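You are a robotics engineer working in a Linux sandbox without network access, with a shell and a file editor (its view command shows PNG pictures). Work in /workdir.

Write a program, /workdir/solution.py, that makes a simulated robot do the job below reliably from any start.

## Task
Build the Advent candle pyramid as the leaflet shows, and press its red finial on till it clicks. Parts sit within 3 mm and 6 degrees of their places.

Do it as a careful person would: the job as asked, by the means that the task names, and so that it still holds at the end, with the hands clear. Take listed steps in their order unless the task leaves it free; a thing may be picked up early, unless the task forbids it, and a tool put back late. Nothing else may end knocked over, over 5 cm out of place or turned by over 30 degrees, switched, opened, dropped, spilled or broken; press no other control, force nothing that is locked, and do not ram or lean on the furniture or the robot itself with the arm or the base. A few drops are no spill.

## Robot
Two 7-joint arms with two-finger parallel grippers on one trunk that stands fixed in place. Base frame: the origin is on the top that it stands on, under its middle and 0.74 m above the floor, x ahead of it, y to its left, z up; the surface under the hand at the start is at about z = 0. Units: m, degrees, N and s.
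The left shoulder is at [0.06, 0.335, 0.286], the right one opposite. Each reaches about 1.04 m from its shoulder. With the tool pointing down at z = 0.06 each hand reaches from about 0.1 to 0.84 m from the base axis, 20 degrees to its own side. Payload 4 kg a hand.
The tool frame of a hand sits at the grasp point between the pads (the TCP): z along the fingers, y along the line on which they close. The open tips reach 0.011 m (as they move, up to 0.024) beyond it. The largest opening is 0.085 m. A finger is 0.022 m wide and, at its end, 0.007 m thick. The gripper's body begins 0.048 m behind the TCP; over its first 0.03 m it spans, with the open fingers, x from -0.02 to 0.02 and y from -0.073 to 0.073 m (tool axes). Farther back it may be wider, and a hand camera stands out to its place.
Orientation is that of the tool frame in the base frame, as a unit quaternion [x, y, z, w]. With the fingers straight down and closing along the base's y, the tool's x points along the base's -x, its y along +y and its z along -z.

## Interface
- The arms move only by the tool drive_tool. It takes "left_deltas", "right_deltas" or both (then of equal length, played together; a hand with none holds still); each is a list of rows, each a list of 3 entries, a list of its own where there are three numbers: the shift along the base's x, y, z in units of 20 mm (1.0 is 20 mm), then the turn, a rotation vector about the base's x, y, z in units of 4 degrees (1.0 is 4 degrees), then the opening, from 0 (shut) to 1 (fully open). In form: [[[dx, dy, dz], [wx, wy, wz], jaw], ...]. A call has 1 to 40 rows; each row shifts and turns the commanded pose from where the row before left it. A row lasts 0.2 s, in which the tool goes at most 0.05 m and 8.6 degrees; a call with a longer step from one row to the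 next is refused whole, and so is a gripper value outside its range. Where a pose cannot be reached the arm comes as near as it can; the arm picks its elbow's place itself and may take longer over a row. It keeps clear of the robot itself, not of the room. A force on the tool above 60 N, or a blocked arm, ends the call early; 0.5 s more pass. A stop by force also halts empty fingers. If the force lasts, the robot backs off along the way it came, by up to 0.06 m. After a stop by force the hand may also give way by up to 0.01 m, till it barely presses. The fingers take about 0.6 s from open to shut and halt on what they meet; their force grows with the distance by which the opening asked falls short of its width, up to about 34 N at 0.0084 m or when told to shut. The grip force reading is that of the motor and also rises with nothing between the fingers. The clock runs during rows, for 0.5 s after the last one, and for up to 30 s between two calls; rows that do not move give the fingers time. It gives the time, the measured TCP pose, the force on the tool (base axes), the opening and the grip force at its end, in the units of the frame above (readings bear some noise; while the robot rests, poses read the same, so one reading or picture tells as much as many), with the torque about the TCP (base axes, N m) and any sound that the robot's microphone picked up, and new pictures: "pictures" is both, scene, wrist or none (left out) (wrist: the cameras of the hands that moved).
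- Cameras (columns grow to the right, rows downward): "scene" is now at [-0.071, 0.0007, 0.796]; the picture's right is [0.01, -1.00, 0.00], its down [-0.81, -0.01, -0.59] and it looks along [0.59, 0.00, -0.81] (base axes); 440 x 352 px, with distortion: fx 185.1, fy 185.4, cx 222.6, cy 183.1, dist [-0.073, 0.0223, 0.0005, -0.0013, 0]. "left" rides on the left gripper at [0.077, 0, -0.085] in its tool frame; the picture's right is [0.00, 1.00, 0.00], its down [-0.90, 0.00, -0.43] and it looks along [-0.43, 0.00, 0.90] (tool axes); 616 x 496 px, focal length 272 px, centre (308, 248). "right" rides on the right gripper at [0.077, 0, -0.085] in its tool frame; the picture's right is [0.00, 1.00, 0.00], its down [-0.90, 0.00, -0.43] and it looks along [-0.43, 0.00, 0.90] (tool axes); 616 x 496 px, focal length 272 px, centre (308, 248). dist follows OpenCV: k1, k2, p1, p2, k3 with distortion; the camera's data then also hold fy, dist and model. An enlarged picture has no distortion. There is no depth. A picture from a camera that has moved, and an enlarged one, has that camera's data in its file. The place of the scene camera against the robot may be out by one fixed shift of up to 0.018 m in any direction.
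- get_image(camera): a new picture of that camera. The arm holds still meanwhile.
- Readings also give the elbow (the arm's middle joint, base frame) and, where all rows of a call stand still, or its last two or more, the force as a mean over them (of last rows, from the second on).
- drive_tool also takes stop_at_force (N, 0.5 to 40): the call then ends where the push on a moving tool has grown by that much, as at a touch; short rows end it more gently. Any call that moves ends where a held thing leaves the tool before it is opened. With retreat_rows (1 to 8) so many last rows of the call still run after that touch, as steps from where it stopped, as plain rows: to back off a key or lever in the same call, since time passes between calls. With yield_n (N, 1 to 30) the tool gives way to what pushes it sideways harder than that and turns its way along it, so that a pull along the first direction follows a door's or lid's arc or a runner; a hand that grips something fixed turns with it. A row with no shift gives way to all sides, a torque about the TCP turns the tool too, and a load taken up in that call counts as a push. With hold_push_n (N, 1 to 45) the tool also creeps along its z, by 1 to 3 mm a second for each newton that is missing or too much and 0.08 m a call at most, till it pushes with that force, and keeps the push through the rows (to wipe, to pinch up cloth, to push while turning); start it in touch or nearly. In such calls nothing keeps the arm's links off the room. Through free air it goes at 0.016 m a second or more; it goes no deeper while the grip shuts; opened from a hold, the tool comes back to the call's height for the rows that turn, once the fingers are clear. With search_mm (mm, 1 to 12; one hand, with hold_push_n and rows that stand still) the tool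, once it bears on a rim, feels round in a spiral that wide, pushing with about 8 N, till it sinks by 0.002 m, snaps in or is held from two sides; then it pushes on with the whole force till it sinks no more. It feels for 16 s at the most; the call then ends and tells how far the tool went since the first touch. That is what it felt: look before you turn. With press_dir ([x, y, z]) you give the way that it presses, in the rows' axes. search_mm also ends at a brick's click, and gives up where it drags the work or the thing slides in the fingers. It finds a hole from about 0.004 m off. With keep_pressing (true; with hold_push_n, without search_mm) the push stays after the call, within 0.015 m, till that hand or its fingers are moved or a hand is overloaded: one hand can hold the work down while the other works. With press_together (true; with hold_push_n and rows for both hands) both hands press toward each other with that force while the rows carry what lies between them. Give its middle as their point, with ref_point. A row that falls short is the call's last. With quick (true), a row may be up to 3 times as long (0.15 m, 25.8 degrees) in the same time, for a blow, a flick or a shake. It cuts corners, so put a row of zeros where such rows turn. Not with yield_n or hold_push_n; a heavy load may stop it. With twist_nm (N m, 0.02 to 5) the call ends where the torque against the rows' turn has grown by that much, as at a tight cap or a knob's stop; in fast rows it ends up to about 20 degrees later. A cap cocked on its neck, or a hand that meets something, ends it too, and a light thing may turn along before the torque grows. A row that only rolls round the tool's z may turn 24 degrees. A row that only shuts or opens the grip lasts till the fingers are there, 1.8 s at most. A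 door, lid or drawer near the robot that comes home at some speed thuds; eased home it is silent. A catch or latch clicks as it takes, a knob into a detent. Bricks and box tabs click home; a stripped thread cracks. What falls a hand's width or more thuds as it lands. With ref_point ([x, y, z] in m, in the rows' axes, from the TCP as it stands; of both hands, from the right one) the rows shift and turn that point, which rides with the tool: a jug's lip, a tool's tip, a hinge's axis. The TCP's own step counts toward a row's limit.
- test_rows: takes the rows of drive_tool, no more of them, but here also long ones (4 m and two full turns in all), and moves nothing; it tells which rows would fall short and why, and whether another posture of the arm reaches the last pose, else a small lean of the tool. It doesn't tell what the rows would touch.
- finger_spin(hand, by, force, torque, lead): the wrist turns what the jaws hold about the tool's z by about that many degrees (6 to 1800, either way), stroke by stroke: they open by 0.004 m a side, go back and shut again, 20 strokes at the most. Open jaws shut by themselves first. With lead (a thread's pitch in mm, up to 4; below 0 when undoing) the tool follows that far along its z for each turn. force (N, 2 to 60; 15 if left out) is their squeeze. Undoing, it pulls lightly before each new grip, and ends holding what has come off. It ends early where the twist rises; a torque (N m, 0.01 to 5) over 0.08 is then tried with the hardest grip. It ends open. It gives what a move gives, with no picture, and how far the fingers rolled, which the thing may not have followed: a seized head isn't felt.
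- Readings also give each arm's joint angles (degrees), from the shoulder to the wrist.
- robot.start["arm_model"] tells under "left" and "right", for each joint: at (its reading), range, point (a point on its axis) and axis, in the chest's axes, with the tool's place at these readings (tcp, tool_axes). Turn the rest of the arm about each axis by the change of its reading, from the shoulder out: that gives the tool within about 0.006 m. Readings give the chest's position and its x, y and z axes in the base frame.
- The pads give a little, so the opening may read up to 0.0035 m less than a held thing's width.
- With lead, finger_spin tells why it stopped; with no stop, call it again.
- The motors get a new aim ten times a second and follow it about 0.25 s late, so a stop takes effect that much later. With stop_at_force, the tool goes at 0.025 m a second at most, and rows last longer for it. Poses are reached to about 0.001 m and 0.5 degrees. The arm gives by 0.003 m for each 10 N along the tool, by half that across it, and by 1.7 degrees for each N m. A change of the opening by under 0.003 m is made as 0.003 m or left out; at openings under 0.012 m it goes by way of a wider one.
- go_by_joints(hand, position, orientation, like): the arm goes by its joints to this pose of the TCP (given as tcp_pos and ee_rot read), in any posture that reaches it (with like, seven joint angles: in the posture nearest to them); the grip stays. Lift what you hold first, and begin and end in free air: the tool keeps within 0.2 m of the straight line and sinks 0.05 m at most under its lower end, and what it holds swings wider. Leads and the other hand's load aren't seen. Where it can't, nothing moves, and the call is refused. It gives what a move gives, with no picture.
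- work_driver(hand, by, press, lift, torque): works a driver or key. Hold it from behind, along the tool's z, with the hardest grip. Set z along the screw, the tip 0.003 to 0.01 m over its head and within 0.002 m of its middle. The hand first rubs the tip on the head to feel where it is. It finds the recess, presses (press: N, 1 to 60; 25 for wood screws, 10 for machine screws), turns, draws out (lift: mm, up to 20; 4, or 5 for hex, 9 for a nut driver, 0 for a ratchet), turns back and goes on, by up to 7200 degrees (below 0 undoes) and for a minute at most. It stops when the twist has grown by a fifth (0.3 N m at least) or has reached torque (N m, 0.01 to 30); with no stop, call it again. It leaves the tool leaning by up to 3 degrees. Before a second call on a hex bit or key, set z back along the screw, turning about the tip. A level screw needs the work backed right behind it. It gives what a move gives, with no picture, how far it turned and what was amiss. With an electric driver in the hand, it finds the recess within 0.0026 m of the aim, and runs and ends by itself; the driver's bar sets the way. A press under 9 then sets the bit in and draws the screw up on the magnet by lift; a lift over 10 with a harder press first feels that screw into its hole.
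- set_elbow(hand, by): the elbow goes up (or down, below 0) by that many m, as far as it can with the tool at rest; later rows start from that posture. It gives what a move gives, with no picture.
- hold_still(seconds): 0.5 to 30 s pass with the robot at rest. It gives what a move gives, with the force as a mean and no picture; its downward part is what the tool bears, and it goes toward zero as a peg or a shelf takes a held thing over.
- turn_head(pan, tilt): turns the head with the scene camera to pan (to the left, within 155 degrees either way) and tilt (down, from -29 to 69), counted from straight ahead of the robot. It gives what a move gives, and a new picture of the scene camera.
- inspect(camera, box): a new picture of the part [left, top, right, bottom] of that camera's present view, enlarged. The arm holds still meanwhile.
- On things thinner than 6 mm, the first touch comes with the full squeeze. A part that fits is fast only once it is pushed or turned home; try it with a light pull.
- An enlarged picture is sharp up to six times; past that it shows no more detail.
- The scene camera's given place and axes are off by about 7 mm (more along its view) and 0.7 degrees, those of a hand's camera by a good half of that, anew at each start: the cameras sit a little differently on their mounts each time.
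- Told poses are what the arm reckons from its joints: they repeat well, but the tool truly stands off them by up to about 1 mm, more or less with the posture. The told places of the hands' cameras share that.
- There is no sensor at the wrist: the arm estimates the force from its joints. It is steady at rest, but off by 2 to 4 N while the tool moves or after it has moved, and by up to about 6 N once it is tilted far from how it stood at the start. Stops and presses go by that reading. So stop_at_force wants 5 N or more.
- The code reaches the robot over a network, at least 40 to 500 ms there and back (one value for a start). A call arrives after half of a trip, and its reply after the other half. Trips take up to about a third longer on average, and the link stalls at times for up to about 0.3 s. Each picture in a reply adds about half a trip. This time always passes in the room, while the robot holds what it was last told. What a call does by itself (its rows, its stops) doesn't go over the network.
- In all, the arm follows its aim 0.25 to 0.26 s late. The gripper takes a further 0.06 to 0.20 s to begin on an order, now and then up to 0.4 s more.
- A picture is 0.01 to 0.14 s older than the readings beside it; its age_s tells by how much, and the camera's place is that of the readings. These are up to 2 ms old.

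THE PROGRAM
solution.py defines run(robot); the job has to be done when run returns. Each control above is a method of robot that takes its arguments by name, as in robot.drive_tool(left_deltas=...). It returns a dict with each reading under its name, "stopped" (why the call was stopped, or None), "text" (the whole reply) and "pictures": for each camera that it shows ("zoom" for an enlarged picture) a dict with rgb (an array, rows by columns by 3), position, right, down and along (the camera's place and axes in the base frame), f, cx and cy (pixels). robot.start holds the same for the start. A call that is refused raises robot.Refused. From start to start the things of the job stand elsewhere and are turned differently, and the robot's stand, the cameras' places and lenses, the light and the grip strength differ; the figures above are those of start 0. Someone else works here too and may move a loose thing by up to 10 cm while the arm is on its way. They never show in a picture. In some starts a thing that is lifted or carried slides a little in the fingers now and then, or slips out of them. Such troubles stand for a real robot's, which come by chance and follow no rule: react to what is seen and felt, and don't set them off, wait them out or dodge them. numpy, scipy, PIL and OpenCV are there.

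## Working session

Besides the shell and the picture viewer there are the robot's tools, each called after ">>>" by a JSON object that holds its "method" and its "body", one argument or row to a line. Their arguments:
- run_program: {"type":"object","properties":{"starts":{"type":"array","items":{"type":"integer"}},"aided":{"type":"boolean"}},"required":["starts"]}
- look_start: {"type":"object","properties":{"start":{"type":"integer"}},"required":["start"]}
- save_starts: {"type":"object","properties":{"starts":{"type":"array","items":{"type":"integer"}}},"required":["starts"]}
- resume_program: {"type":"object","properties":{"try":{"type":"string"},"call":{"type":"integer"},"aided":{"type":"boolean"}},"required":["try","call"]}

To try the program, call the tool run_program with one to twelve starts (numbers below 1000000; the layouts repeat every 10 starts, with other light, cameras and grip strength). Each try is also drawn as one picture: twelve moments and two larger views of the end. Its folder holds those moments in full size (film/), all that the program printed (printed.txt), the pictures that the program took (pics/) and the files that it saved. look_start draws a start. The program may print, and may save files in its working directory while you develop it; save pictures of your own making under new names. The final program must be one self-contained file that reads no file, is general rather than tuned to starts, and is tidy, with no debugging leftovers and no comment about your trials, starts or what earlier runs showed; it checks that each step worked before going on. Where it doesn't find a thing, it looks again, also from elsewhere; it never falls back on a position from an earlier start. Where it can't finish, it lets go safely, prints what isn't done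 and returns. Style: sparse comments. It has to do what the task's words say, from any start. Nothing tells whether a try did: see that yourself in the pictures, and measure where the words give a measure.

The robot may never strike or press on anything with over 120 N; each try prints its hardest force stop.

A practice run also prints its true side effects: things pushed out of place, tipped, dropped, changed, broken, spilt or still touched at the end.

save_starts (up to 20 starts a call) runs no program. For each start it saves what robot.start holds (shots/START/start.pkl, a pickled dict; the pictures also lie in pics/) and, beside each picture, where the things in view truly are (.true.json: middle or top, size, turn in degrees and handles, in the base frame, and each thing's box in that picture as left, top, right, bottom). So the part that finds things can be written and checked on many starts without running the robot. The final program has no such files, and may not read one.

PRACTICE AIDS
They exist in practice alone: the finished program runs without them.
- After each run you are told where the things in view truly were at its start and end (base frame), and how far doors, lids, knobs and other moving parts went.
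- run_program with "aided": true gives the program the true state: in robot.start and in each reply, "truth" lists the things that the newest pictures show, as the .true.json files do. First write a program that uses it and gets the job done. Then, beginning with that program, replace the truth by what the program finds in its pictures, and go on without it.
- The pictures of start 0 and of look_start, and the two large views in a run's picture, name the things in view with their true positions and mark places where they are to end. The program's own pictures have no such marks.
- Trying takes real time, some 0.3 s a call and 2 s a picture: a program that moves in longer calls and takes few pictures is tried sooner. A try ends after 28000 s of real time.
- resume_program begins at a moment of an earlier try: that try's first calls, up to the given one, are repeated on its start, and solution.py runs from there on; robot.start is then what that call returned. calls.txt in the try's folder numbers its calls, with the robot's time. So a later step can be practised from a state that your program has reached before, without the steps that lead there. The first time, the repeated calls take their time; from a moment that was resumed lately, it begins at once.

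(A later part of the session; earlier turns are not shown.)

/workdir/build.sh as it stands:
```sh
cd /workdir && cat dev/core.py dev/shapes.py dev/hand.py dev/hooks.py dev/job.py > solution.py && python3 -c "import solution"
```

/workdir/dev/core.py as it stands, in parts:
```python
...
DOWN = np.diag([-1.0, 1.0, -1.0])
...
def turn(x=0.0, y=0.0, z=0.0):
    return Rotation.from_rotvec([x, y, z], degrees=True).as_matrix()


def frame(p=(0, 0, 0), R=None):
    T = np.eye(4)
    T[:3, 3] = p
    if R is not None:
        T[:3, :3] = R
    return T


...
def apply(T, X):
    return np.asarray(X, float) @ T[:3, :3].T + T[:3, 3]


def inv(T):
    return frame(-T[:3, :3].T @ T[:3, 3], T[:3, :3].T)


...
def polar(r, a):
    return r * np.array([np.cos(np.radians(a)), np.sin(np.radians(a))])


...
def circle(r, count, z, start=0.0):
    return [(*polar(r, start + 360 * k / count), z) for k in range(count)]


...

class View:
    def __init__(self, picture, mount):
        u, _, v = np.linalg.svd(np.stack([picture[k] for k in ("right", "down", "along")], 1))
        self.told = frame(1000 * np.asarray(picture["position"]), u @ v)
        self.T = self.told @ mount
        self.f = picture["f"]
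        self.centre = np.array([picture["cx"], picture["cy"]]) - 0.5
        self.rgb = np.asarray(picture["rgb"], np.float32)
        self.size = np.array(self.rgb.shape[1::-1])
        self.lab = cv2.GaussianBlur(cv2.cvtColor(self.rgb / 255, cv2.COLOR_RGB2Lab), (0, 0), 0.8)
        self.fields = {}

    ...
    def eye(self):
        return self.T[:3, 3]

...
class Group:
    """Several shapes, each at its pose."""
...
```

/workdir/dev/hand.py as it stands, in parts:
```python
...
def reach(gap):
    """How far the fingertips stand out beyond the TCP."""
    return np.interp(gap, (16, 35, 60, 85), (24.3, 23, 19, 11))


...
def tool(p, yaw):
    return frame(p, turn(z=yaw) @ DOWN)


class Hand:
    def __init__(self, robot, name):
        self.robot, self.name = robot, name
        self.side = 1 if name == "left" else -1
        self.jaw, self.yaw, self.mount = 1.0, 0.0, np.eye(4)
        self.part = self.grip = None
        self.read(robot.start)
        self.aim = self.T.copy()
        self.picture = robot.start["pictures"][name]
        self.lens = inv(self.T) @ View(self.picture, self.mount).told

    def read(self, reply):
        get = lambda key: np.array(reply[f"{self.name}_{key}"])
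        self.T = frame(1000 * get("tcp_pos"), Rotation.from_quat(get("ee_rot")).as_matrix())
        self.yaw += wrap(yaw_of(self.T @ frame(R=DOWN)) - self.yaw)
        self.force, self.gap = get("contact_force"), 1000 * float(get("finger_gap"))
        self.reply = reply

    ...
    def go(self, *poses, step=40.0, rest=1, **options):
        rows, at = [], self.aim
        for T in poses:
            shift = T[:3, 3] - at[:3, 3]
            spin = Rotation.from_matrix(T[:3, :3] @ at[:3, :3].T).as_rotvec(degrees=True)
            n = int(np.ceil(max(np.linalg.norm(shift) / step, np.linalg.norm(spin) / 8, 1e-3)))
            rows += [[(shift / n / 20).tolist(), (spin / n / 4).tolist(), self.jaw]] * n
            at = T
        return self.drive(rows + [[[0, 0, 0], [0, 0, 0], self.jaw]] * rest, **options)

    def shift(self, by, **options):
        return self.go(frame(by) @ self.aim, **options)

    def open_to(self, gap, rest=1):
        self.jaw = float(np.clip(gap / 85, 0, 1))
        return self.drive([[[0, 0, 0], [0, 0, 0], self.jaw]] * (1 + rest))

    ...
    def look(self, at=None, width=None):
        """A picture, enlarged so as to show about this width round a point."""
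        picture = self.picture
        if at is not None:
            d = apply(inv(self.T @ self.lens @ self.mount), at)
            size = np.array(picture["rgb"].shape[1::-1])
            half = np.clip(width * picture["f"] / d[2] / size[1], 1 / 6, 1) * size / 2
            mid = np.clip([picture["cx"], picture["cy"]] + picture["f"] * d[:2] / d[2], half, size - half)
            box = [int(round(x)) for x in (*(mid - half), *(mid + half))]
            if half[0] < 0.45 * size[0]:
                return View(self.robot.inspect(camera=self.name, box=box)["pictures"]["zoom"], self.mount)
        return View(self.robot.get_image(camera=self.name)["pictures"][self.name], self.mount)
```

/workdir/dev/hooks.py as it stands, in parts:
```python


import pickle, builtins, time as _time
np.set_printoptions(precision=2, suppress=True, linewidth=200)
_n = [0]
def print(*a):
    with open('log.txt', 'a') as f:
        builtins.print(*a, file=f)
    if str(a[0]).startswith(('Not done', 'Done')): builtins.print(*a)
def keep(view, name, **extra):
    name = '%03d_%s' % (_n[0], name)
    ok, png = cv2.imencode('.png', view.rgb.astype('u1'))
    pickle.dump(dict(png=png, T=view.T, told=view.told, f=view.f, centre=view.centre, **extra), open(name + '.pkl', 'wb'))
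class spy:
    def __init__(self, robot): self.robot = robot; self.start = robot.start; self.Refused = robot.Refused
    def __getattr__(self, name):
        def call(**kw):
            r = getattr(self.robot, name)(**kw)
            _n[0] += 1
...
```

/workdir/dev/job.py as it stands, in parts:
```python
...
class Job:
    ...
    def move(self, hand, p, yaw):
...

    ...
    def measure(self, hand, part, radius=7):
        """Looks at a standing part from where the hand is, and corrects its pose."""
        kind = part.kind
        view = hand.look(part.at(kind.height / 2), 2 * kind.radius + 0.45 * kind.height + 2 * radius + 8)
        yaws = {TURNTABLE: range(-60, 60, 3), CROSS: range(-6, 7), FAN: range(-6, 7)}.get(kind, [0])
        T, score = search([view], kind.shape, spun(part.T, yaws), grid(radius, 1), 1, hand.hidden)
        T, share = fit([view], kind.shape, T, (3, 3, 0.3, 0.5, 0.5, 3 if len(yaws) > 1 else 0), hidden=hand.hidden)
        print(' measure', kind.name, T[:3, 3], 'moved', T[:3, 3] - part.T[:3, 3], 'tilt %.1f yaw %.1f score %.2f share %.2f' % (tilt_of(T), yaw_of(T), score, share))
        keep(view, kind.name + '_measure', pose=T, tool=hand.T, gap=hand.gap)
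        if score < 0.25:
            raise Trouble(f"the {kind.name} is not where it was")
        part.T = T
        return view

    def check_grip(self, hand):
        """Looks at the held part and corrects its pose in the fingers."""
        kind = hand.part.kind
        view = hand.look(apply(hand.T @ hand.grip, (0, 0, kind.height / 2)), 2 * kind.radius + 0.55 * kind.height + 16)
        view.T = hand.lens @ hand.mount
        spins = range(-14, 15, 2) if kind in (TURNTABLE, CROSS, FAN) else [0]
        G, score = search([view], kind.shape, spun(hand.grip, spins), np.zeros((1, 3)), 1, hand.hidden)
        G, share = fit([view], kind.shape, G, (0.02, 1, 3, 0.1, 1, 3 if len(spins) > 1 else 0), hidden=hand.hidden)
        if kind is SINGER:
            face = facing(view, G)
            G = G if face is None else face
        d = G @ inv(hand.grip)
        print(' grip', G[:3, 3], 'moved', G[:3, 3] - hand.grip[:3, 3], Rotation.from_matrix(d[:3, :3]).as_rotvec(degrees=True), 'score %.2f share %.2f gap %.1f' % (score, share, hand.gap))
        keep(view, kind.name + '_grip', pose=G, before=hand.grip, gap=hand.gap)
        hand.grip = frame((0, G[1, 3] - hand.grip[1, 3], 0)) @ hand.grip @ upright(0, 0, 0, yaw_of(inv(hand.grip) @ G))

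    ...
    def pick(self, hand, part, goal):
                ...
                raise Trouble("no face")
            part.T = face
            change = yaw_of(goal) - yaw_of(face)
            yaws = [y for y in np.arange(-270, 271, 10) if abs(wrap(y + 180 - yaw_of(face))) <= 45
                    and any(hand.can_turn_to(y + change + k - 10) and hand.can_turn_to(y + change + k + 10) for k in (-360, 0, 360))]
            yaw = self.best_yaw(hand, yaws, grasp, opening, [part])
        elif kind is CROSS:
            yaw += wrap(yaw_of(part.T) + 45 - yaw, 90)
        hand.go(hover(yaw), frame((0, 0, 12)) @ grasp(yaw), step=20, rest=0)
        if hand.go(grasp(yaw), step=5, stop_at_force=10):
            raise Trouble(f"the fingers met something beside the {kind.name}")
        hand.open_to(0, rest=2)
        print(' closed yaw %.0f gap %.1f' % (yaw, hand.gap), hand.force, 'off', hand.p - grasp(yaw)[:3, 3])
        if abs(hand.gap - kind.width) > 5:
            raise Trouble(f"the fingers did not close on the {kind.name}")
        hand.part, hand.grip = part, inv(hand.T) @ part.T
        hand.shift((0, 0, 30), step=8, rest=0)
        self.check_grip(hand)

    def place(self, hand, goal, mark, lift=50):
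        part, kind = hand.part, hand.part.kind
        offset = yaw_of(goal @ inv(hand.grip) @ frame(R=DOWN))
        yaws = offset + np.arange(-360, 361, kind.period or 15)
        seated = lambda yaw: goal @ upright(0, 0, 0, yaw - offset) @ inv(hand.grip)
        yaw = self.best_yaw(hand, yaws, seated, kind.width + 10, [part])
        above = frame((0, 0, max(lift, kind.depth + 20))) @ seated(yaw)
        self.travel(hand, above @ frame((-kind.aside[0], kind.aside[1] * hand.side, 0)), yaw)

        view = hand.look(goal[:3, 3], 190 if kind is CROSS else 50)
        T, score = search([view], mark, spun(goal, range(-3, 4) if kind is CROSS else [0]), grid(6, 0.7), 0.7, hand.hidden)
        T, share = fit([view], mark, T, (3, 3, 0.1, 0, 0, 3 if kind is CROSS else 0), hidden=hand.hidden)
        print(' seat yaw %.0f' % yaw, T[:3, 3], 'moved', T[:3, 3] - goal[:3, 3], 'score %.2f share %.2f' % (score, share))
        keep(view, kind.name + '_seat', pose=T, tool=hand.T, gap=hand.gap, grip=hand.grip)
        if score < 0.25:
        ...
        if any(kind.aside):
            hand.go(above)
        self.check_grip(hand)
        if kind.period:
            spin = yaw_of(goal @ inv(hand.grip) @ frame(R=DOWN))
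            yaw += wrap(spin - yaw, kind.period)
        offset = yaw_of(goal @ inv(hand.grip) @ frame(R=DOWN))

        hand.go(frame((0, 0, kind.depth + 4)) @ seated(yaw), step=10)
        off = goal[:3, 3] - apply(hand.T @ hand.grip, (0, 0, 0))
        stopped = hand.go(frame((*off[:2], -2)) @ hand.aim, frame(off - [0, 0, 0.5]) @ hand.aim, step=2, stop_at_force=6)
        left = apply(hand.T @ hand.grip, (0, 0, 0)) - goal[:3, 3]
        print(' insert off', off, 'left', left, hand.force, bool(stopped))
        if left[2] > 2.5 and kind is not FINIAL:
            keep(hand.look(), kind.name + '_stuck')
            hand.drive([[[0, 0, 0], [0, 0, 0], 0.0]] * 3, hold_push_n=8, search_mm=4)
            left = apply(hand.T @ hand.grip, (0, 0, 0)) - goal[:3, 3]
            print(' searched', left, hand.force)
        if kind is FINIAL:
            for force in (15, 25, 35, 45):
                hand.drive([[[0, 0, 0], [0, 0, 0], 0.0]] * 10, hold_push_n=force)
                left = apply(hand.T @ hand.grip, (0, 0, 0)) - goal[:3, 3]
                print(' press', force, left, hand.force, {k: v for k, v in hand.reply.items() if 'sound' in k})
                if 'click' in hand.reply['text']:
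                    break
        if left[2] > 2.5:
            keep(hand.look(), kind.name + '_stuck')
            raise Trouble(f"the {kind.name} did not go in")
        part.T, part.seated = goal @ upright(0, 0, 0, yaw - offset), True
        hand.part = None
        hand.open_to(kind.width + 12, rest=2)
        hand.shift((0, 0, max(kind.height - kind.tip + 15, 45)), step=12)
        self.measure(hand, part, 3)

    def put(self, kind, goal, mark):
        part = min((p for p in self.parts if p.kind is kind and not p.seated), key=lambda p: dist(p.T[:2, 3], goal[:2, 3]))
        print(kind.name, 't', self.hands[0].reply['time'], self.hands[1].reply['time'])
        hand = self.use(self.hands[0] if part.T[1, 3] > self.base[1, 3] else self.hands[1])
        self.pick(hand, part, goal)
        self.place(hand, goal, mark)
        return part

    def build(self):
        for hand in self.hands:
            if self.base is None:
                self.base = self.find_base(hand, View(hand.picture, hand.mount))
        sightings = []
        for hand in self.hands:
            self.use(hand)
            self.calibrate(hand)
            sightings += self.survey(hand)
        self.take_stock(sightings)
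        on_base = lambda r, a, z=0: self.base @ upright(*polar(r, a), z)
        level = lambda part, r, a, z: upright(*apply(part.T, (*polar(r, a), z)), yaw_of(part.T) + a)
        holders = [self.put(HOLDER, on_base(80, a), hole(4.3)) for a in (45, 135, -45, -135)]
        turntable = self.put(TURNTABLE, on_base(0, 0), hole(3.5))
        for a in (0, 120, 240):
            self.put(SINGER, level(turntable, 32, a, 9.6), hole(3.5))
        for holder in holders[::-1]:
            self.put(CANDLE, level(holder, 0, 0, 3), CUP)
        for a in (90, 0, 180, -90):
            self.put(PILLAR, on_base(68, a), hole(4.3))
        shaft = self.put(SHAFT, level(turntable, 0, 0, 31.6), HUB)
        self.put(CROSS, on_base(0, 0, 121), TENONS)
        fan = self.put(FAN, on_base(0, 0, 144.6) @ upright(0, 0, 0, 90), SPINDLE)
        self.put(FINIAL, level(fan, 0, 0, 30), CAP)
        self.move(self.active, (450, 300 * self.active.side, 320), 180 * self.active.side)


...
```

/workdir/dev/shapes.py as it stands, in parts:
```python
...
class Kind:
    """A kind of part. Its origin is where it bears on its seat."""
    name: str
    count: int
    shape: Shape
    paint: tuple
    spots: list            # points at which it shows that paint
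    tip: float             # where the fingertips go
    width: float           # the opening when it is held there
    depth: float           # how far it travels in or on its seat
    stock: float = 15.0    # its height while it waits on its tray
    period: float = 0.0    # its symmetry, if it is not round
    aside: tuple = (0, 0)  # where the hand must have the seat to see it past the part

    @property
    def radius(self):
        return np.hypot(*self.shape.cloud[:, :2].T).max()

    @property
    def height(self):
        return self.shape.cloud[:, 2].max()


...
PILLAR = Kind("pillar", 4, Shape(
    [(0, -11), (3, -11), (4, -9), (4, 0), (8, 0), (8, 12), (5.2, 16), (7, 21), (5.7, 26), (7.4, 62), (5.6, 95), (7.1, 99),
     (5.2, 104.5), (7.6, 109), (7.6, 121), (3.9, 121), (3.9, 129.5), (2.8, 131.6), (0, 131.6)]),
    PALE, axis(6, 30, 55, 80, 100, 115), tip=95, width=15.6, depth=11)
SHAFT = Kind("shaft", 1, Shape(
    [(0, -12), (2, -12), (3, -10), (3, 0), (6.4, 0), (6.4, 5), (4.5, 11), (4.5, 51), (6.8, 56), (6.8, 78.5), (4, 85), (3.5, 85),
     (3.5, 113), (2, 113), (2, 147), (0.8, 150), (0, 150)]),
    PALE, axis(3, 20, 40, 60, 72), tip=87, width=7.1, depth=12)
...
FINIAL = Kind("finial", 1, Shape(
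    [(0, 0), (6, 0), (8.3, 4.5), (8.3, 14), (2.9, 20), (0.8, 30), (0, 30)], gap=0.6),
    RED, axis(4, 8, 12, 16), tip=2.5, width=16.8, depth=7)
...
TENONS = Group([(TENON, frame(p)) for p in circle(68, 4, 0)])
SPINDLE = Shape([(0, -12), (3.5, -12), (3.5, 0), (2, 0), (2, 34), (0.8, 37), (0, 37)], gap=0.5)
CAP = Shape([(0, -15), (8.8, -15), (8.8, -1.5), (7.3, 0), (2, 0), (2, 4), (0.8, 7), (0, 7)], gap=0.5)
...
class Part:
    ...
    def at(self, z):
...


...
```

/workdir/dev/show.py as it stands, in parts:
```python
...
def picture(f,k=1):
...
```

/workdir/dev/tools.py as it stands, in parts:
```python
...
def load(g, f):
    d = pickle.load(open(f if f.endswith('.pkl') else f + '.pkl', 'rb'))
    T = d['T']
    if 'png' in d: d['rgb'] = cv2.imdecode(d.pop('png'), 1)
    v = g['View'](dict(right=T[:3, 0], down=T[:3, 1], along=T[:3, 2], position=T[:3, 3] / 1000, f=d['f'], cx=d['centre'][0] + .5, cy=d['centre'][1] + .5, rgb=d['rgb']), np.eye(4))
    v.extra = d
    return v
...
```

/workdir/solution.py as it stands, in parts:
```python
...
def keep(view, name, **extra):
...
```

View /workdir/runs/015_start1/film.png

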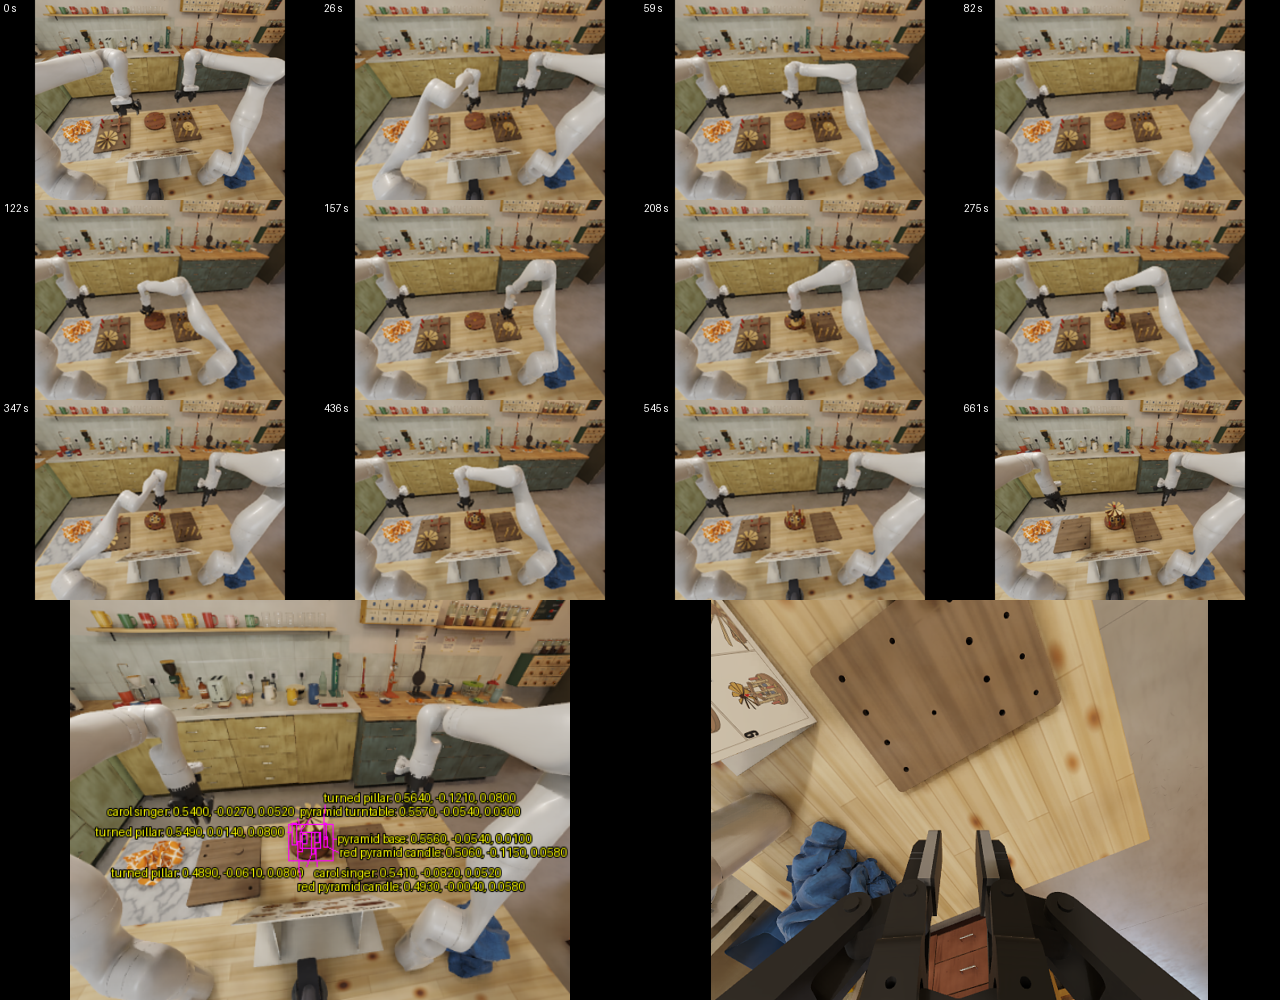

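```bash
cd /workdir && cp solution.py dev/v1_full.py && cat runs/015_start1/printed.txt | tail -5 | cut -c1-600; python3 dev/show.py 15 cross_seat fan_seat finial_seat finial_measure fan_measure cross_grip shaft_seat; ls -l --time-style=full-iso runs/015_start1/*.pkl | awk '{print $7,$9}' | sed -n '1p;20p;21p;22p;23p;24p;25p;100p'
```

```text
20:34:20.426475342 runs/015_start1/040_holder_measure.pkl
20:36:12.648562009 runs/015_start1/098_holder_measure.pkl
20:36:18.401329714 runs/015_start1/100_turntable_measure.pkl
20:36:27.070218694 runs/015_start1/105_turntable_grip.pkl
20:36:36.386105027 runs/015_start1/107_turntable_seat.pkl
20:36:38.771763734 runs/015_start1/109_turntable_grip.pkl
20:36:47.958612225 runs/015_start1/114_turntable_measure.pkl
20:46:53.574586505 runs/015_start1/342_finial_grip.pkl
```

View /workdir/v/sv.png

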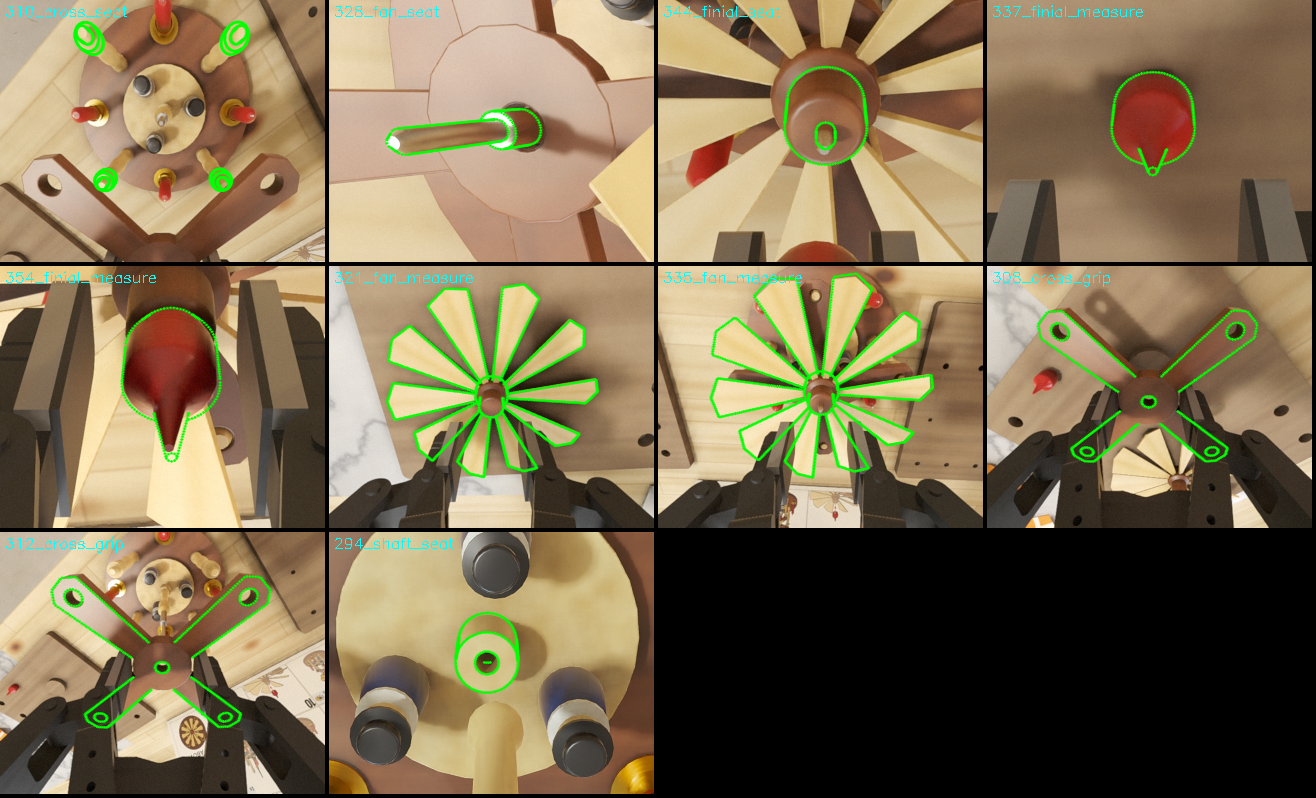

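```bash
cd /workdir
cat dev/core.py dev/shapes.py dev/hand.py dev/hooks.py - > solution.py <<'E'
def run(robot):
    H = Hand(robot, 'right')
    way = [tool([485, -200, 270], -a) for a in (60, 120, 180)] + [tool([540, -40, 200], -180)]
    H.go(*way)
    cmd = H.p * 0
    p0 = H.p; R0 = H.T[:3, :3].copy()
    def do(tag, d, n, rest=1, **o):
        nonlocal cmd
        r = robot.drive_tool(right_deltas=[[(np.array(d) / 20 / n).tolist(), [0, 0, 0], 1.0]] * n + [[[0, 0, 0], [0, 0, 0], 1.0]] * rest, **o)
        H.read(r); cmd = cmd + d
        print(tag, H.p - p0 - cmd, Rotation.from_matrix(H.T[:3, :3] @ R0.T).as_rotvec(degrees=True), r['time'], r['stopped'] or '')
    for k in range(3): do('zero', [0, 0, 0], 1, 0)
    for k in range(8): do('2mm', [0, 0, -2], 1, 0)
    for k in range(3):
        do('up 16 fast', [0, 0, 16], 1)
        do('down 16/8 saf', [0, 0, -16], 8, stop_at_force=6)
    for k in range(3):
        do('up 16 fast', [0, 0, 16], 1)
        do('down 16/8 rest0', [0, 0, -16], 8, 0)
    for k in range(3):
        do('up 16 fast r4', [0, 0, 16], 1, 4)
        do('down 16/32', [0, 0, -16], 32, 0)
    for k in range(6): do('.5mm', [0, 0, -.5], 1, 0)
    for k in range(6): do('x.3mm', [.3, 0, 0], 1, 0)
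E
```

```text
(no output)
```

>>> {"method": "run_program", "body": {
  "starts": [1],
  "aided": true
}}

```text
start 1: the program ran to its end; ended at 69 s after 42 calls; force stops 0; side effects: none; picture: runs/016_start1/film.png
truly, at the start (base frame, m): pyramid base middle [0.556, -0.053, 0.01], turned 96.0 degrees; pyramid turntable middle [0.445, -0.336, 0.026], turned 90.0 degrees; carol singer middle [0.59, -0.388, 0.037], turned 90.0 degrees; carol singer middle [0.59, -0.336, 0.037], turned 90.0 degrees; carol singer middle [0.59, -0.284, 0.037], turned 90.0 degrees; turned pillar middle [0.355, -0.388, 0.076], turned 90.0 degrees; brass candle holder middle [0.535, -0.388, 0.02], turned 90.0 degrees; turned pillar middle [0.355, -0.336, 0.076], turned 90.0 degrees; brass candle holder middle [0.535, -0.336, 0.02], turned 90.0 degrees; turned pillar middle [0.355, -0.284, 0.076], turned 90.0 degrees; brass candle holder middle [0.535, -0.284, 0.02], turned 90.0 degrees; turned pillar middle [0.355, -0.232, 0.076], turned 90.0 degrees; brass candle holder middle [0.535, -0.232, 0.02], turned 90.0 degrees; pyramid shaft middle [0.445, -0.232, 0.085], turned 90.0 degrees; red pyramid candle middle [0.353, 0.199, 0.038], turned 93.0 degrees; red pyramid candle middle [0.408, 0.202, 0.038], turned 93.0 degrees
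truly, at the end (base frame, m): pyramid base middle [0.556, -0.053, 0.01], turned 96.0 degrees; pyramid turntable middle [0.445, -0.336, 0.026], turned 90.0 degrees; carol singer middle [0.59, -0.388, 0.037], turned 90.0 degrees; carol singer middle [0.59, -0.336, 0.037], turned 90.0 degrees; carol singer middle [0.59, -0.284, 0.037], turned 90.0 degrees; turned pillar middle [0.355, -0.388, 0.076], turned 90.0 degrees; brass candle holder middle [0.535, -0.388, 0.02], turned 90.0 degrees; turned pillar middle [0.355, -0.336, 0.076], turned 90.0 degrees; brass candle holder middle [0.535, -0.336, 0.02], turned 90.0 degrees; turned pillar middle [0.355, -0.284, 0.076], turned 90.0 degrees; brass candle holder middle [0.535, -0.284, 0.02], turned 90.0 degrees; turned pillar middle [0.355, -0.232, 0.076], turned 90.0 degrees; brass candle holder middle [0.535, -0.232, 0.02], turned 90.0 degrees; pyramid shaft middle [0.445, -0.232, 0.085], turned 90.0 degrees; red pyramid candle middle [0.353, 0.199, 0.038], turned 93.0 degrees; red pyramid candle middle [0.408, 0.202, 0.038], turned 93.0 degrees
```

```bash
cd /workdir && cat runs/016_start1/log.txt
```

```text
zero [-0.1  0.1  0.3] [ 0.11 -0.   -0.  ] 7.6 
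zero [-0.1  0.1  0.3] [ 0.11 -0.   -0.  ] 8.3 
zero [-0.1  0.   0.3] [ 0.11 -0.   -0.  ] 9.1 
2mm [-0.1  0.   0.2] [ 0.11 -0.   -0.  ] 9.9 
2mm [-0.1 -0.1  0.1] [ 0.11 -0.   -0.  ] 10.6 
2mm [-0.1 -0.2  0.1] [ 0.11 -0.   -0.  ] 11.4 
2mm [-0.1 -0.1  0.6] [ 0.11 -0.   -0.  ] 12.2 
2mm [-0.2  0.1  0.4] [ 0.11 -0.   -0.  ] 12.9 
2mm [-0.1 -0.1  0.2] [ 0.11 -0.   -0.  ] 13.7 
2mm [-0.2  0.   0.1] [ 0.11 -0.   -0.  ] 14.4 
2mm [-0.1  0.2  0. ] [ 0.11 -0.   -0.  ] 15.2 
up 16 fast [-0.3  0.4  0.4] [ 0.11 -0.   -0.  ] 16.1 
down 16/8 saf [ 0.5 -0.2  0.3] [ 0.11 -0.   -0.  ] 18.5 
up 16 fast [0.2 0.4 0.4] [ 0.11 -0.   -0.  ] 19.5 
down 16/8 saf [ 0.8 -0.3  0.1] [ 0.11 -0.   -0.  ] 21.8 
up 16 fast [-0.2 -0.2  0.6] [ 0.11 -0.   -0.  ] 22.8 
down 16/8 saf [0.  0.4 0.1] [ 0.11 -0.   -0.  ] 25.1 
up 16 fast [-0.1 -0.1  0.4] [ 0.11 -0.   -0.  ] 26.1 
down 16/8 rest0 [ 0.3 -0.2  0.1] [ 0.11 -0.   -0.  ] 28.3 
up 16 fast [0.2 0.5 0.4] [ 0.11 -0.   -0.  ] 29.2 
down 16/8 rest0 [0.2 0.2 0.1] [ 0.11 -0.   -0.  ] 31.4 
up 16 fast [-0.2 -0.4  0.2] [ 0.11 -0.   -0.  ] 32.4 
down 16/8 rest0 [ 0.5  0.1 -0.3] [ 0.11 -0.   -0.  ] 34.5 
up 16 fast r4 [-0.1 -0.1  0.4] [ 0.11 -0.   -0.  ] 36.1 
down 16/32 [ 0.2 -0.1  0.7] [ 0.11 -0.   -0.  ] 43.0 
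up 16 fast r4 [ 0.5 -0.4  0.4] [ 0.11 -0.   -0.  ] 44.6 
down 16/32 [0.3 0.2 0.5] [ 0.11 -0.   -0.  ] 51.6 
up 16 fast r4 [0.2 0.  0.2] [ 0.11 -0.   -0.  ] 53.1 
down 16/32 [ 0.1 -0.3  0.3] [ 0.11 -0.   -0.  ] 60.1 
.5mm [ 0.1  0.  -0.3] [ 0.11 -0.   -0.  ] 60.9 
.5mm [0.1 0.  0.2] [ 0.11 -0.   -0.  ] 61.6 
.5mm [0.1 0.  0.8] [ 0.11 -0.   -0.  ] 62.4 
.5mm [ 0.1 -0.2  0.1] [ 0.11 -0.   -0.  ] 63.1 
.5mm [ 0.2 -0.2  0.8] [ 0.11 -0.   -0.  ] 63.9 
.5mm [ 0.1 -0.2  0.2] [ 0.11 -0.   -0.  ] 64.7 
x.3mm [-0.1 -0.2  0.3] [ 0.11 -0.   -0.  ] 65.4 
x.3mm [ 0.8 -0.2  0.3] [ 0.11 -0.   -0.  ] 66.2 
x.3mm [ 0.4 -0.2  0.1] [ 0.11 -0.   -0.  ] 67.0 
x.3mm [ 0.1 -0.2  0.2] [ 0.11 -0.   -0.  ] 67.7 
x.3mm [-0.1 -0.2  0.2] [ 0.11 -0.   -0.  ] 68.5 
x.3mm [ 0.4 -0.4  0.3] [ 0.11 -0.   -0.  ] 69.2 
```

```bash
cd /workdir && cat > /tmp/a.py <<'E'
import sys,glob; sys.path.insert(0,'dev')
from show import *
for f in sorted(glob.glob('runs/015_start1/*.pkl'))[:12]+sorted(glob.glob('runs/015_start1/*candle*.pkl'))[:5]:
    d=pickle.load(open(f,'rb'))
    if 'tool' in d:
        L=inv(d['tool'])@d['told']
        print(f[16:],L[:3,3],Rotation.from_matrix(L[:3,:3]).as_euler('xyz',degrees=True),d['centre'],round(d['f']),'in tool',apply(inv(d['tool']),d['pose'][:3,3]), 'tilt',Rotation.from_matrix(d['tool'][:3,:3]@DOWN.T).as_euler('zyx',degrees=True))
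    else:
        print(f[16:],d['T'][:3,3],d['centre'],round(d['f']),d['pose'][:3,3])
E
python3 /tmp/a.py
```

```text
040_holder_measure.pkl [ 77.66   0.57 -84.51] [-25.59   0.03  89.96] [305.  186.1] 1338 in tool [-1.23  2.04 74.76] tilt [120.25   0.04   0.16]
045_holder_grip.pkl [ 74.68  -0.65 -77.45] [309.5   7.4] 1081 [-0.88 -0.38 28.44]
047_holder_seat.pkl [ 76.91   1.08 -84.74] [-25.48  -0.09  90.06] [316.5 226.6] 1629 in tool [-1.69 -0.51 78.49] tilt [-173.69   -0.11    0.12]
048_holder_grip.pkl [ 74.68  -0.65 -77.45] [311.4   8.6] 1076 [-0.89 -0.4  29.4 ]
053_holder_measure.pkl [ 76.66   1.08 -84.72] [-25.42  -0.11  89.98] [313.2 170.5] 1554 in tool [-1.31 -0.11 74.04] tilt [-173.81   -0.02   -0.34]
055_holder_measure.pkl [ 77.56   0.58 -84.47] [-25.62  -0.09  90.06] [310.  186.1] 1338 in tool [-0.03  0.1  74.11] tilt [134.82  -0.38  -0.28]
060_holder_grip.pkl [ 74.68  -0.65 -77.45] [305.5  11.4] 1081 [-0.43 -0.31 29.36]
062_holder_seat.pkl [ 77.08   0.54 -84.59] [-25.52  -0.07  89.99] [310.5 241.5] 1630 in tool [ 0.17 -0.02 78.9 ] tilt [-173.81    0.01    0.11]
063_holder_grip.pkl [ 74.68  -0.65 -77.45] [309.5  11.4] 1081 [-0.43 -0.32 29.38]
068_holder_measure.pkl [ 77.03   1.03 -84.74] [-25.44  -0.07  89.94] [313.2 170.5] 1554 in tool [-1.42  0.27 73.92] tilt [-173.93   -0.34    0.02]
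070_holder_measure.pkl [ 77.58   0.14 -84.52] [-25.53  -0.02  89.92] [310.  186.1] 1338 in tool [ 0.12  0.05 73.85] tilt [134.97  -0.09   0.21]
075_holder_grip.pkl [ 74.68  -0.65 -77.45] [309.5  11.3] 1073 [-0.44 -0.25 29.15]
164_candle_measure.pkl [ 76.57  -0.06 -83.91] [-25.43  -0.1   90.08] [333.8 240.3] 1301 in tool [  0.01   0.76 115.65] tilt [179.66   0.23   0.  ]
169_candle_grip.pkl [ 79.4    1.95 -87.27] [329.6  79. ] 928 [ 0.34  0.42 59.58]
171_candle_seat.pkl [ 76.75  -0.13 -83.93] [-25.47  -0.14  89.99] [340.4 340.1] 1629 in tool [ -0.52  -2.63 109.64] tilt [-174.04   -0.02   -0.34]
172_candle_grip.pkl [ 79.4    1.95 -87.27] [322.8  79. ] 928 [ 0.34  0.47 59.37]
177_candle_measure.pkl [ 76.8   -0.37 -83.73] [-25.53  -0.09  89.97] [328.8 239.5] 1453 in tool [ -0.08  -0.29 114.07] tilt [-174.04   -0.1     0.23]
```

```bash
cd /workdir
python3 - <<'E'
s=open('dev/core.py').read()
a=s.index('    def __init__(self, picture, mount)'); b=s.index('        self.f = picture')
s=s[:a]+'''    def __init__(self, picture, tcp, mount):
        u, _, v = np.linalg.svd(np.stack([picture[k] for k in ("right", "down", "along")], 1))
        self.told = frame(tcp, u @ v @ LENS[:3, :3].T) @ LENS
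        self.T = self.told @ mount
'''+s[b:]
s=s.replace('''class View:
''','''LENS = frame((77, 0, -85), turn(y=-25.5) @ turn(z=90))


class View:
''')
open('dev/core.py','w').write(s)

s=open('dev/tools.py').read()
s=s.replace("rgb=d['rgb']), np.eye(4))","rgb=d['rgb']), np.zeros(3), np.eye(4))\n    v.T = T; v.told = d.get('told')")
open('dev/tools.py','w').write(s)

s=open('dev/hand.py').read()
s=s.replace("        self.lens = inv(self.T) @ View(self.picture, self.mount).told\n","").replace("self.lens","LENS")
s=s.replace('["zoom"], self.mount)','["zoom"], self.p, self.mount)').replace('[self.name], self.mount)','[self.name], self.p, self.mount)')
s=s.replace('''    def open_to(''','''    def home_in(self, grip, spot, heights, **options):
        """Lowers a point of the tool through these heights above a spot, setting it right at each."""
        for height in heights:
            off = spot + [0, 0, height] - apply(self.T, grip)
            slow = 2 if off[2] > -14 else 4
            if self.go(frame((*off[:2], max(off[2], -1.5))) @ self.aim, frame(off) @ self.aim, step=slow, rest=0, **options):
                return True
            print('   home', height, apply(self.T, grip) - spot)
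        return False

    def open_to(''')
s=s.replace('''            n = int(np.ceil(max(np.linalg.norm(shift) / step, np.linalg.norm(spin) / 8, 1e-3)))
            rows += [[(shift / n / 20).tolist(), (spin / n / 4).tolist(), self.jaw]] * n
''','''            n = int(np.ceil(max(np.linalg.norm(shift) / step, np.linalg.norm(spin) / 8) - 1e-6))
            rows += [[(shift / n / 20).tolist(), (spin / n / 4).tolist(), self.jaw] for _ in range(n)]
''')
open('dev/hand.py','w').write(s)

s=open('dev/shapes.py').read()
s=s.replace("    depth: float           # how far it travels in or on its seat","    gates: tuple           # heights above its seat at which it begins to engage")
import re
s=re.sub(r"depth=([\d.]+)",r"gates=(\1,)",s).replace("gates=(60,)","gates=(60.6, 23.6, 10.6)")
a=s.index('TENON = '); b=s.index('SPINDLE = ')
s=s[:a]+"POSTS = Group([(PILLAR.shape, frame(p)) for p in circle(68, 4, -121)] + [(SHAFT.shape, frame((0, 0, -89.4)))])\n"+s[b:]
open('dev/shapes.py','w').write(s)

s=open('dev/job.py').read()
s=s.replace("hand.lens","LENS").replace("View(hand.picture, hand.mount)","View(hand.picture, hand.p, hand.mount)").replace("TENONS","POSTS")
s=s.replace("(3, 3, 0.3, 0.5, 0.5, 3 if","(3, 3, 0.1, 0.1, 0.1, 3 if")
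s=s.replace('''        hand.go(hover(yaw), frame((0, 0, 12)) @ grasp(yaw), step=20, rest=0)
        if hand.go(grasp(yaw), step=5, stop_at_force=10):
''','''        hand.go(hover(yaw), frame((0, 0, 12)) @ grasp(yaw), step=20, rest=0)
        if hand.home_in((0, 0, 0), grasp(yaw)[:3, 3], (2, 0), stop_at_force=10):
''')
s=s.replace('''        hand.shift((0, 0, 30), step=8, rest=0)
        self.check_grip(hand)
''','''        self.check_grip(hand)
        hand.shift((0, 0, 20), step=7, rest=0)
''')
s=s.replace("max(lift, kind.depth + 20)","max(lift, kind.gates[0] + 20)")
a=s.index("        hand.go(frame((0, 0, kind.depth + 4))"); b=s.index("        if left[2] > 2.5 and kind is not FINIAL")
s=s[:a]+'''        hand.go(frame((0, 0, kind.gates[0] + 5)) @ seated(yaw), step=15, rest=0)
        heights = [g + h for g in kind.gates for h in (2.5, 0.5)] + [-0.5]
        stopped = hand.home_in(hand.grip[:3, 3], goal[:3, 3], heights, stop_at_force=6)
        left = apply(hand.T @ hand.grip, (0, 0, 0)) - goal[:3, 3]
        print(' insert left', left, hand.force, bool(stopped))
'''+s[b:]
a=s.index("        if kind is FINIAL:\n            for force"); b=s.index("        if left[2] > 2.5:\n")
s=s[:a]+s[b:]
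s=s.replace('''    def put(self''','''    def press(self, hand, part):
        hand.open_to(0)
        finger, top = (0, 3.5, reach(0)), part.at(part.kind.height)
        hand.home_in(finger, top, (8, 4), stop_at_force=6)
        rest = hand.force[2]
        while hand.force[2] - rest < 50:
            off = top - apply(hand.T, finger)
            hand.shift((*np.clip(off[:2], -0.7, 0.7), -1.5), rest=0)
            print(' press', -off, hand.force)
            if "snap" in hand.reply["text"] or off[2] > 10:
                break
        hand.shift((0, 0, 45), step=6)
        hand.open_to(30)
        self.measure(hand, part)

    def put(self''')
s=s.replace('''        self.put(FINIAL, level(fan, 0, 0, 30), CAP)
''','''        finial = self.put(FINIAL, level(fan, 0, 0, 30), CAP)
        self.press(self.active, finial)
''')
s=s.replace('''        self.move(self.active, (450, 300 * self.active.side, 320), 180 * self.active.side)
''','''        h = self.active
        self.move(h, (self.base[0, 3] - 60, self.base[1, 3] + 100, 300), 120)
        for yaw in (90, 180):
            Q = turn(z=yaw) @ turn(y=-35) @ DOWN
            h.go(frame(self.base[:3, 3] + [*polar(-150, yaw), 270] - Q @ LENS[:3, 3], Q)) if yaw == 90 else self.move(h, self.base[:3, 3] + [-70, 0, 330], 180)
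            keep(h.look(self.base[:3, 3] + [0, 0, 110], 260), 'final')
        self.move(self.active, (450, 300 * self.active.side, 320), 180 * self.active.side)
        print('Done')
''')
s=s.replace('''        for yaw in (90, 180):
            Q = turn(z=yaw) @ turn(y=-35) @ DOWN
            h.go(frame(self.base[:3, 3] + [*polar(-150, yaw), 270] - Q @ LENS[:3, 3], Q)) if yaw == 90 else self.move(h, self.base[:3, 3] + [-70, 0, 330], 180)
            keep(h.look(self.base[:3, 3] + [0, 0, 110], 260), 'final')
''','''        for yaw in (90, 180):
            self.move(h, self.base[:3, 3] + [*polar(60, yaw + 180), 270], yaw)
            keep(h.look(self.base[:3, 3] + [0, 0, 110], 260), 'final', base=self.base)
''').replace("        self.move(h, (self.base[0, 3] - 60, self.base[1, 3] + 100, 300), 120)\n","")
open('dev/job.py','w').write(s)
s=open('dev/show.py').read().replace("TENONS","POSTS"); open('dev/show.py','w').write(s)
E
sh build.sh; python3 -c "
import solution as s; print(s.LENS.round(2))"
```

```text
[[  0.    -0.9   -0.43  77.  ]
 [  1.     0.     0.     0.  ]
 [  0.    -0.43   0.9  -85.  ]
 [  0.     0.     0.     1.  ]]
```

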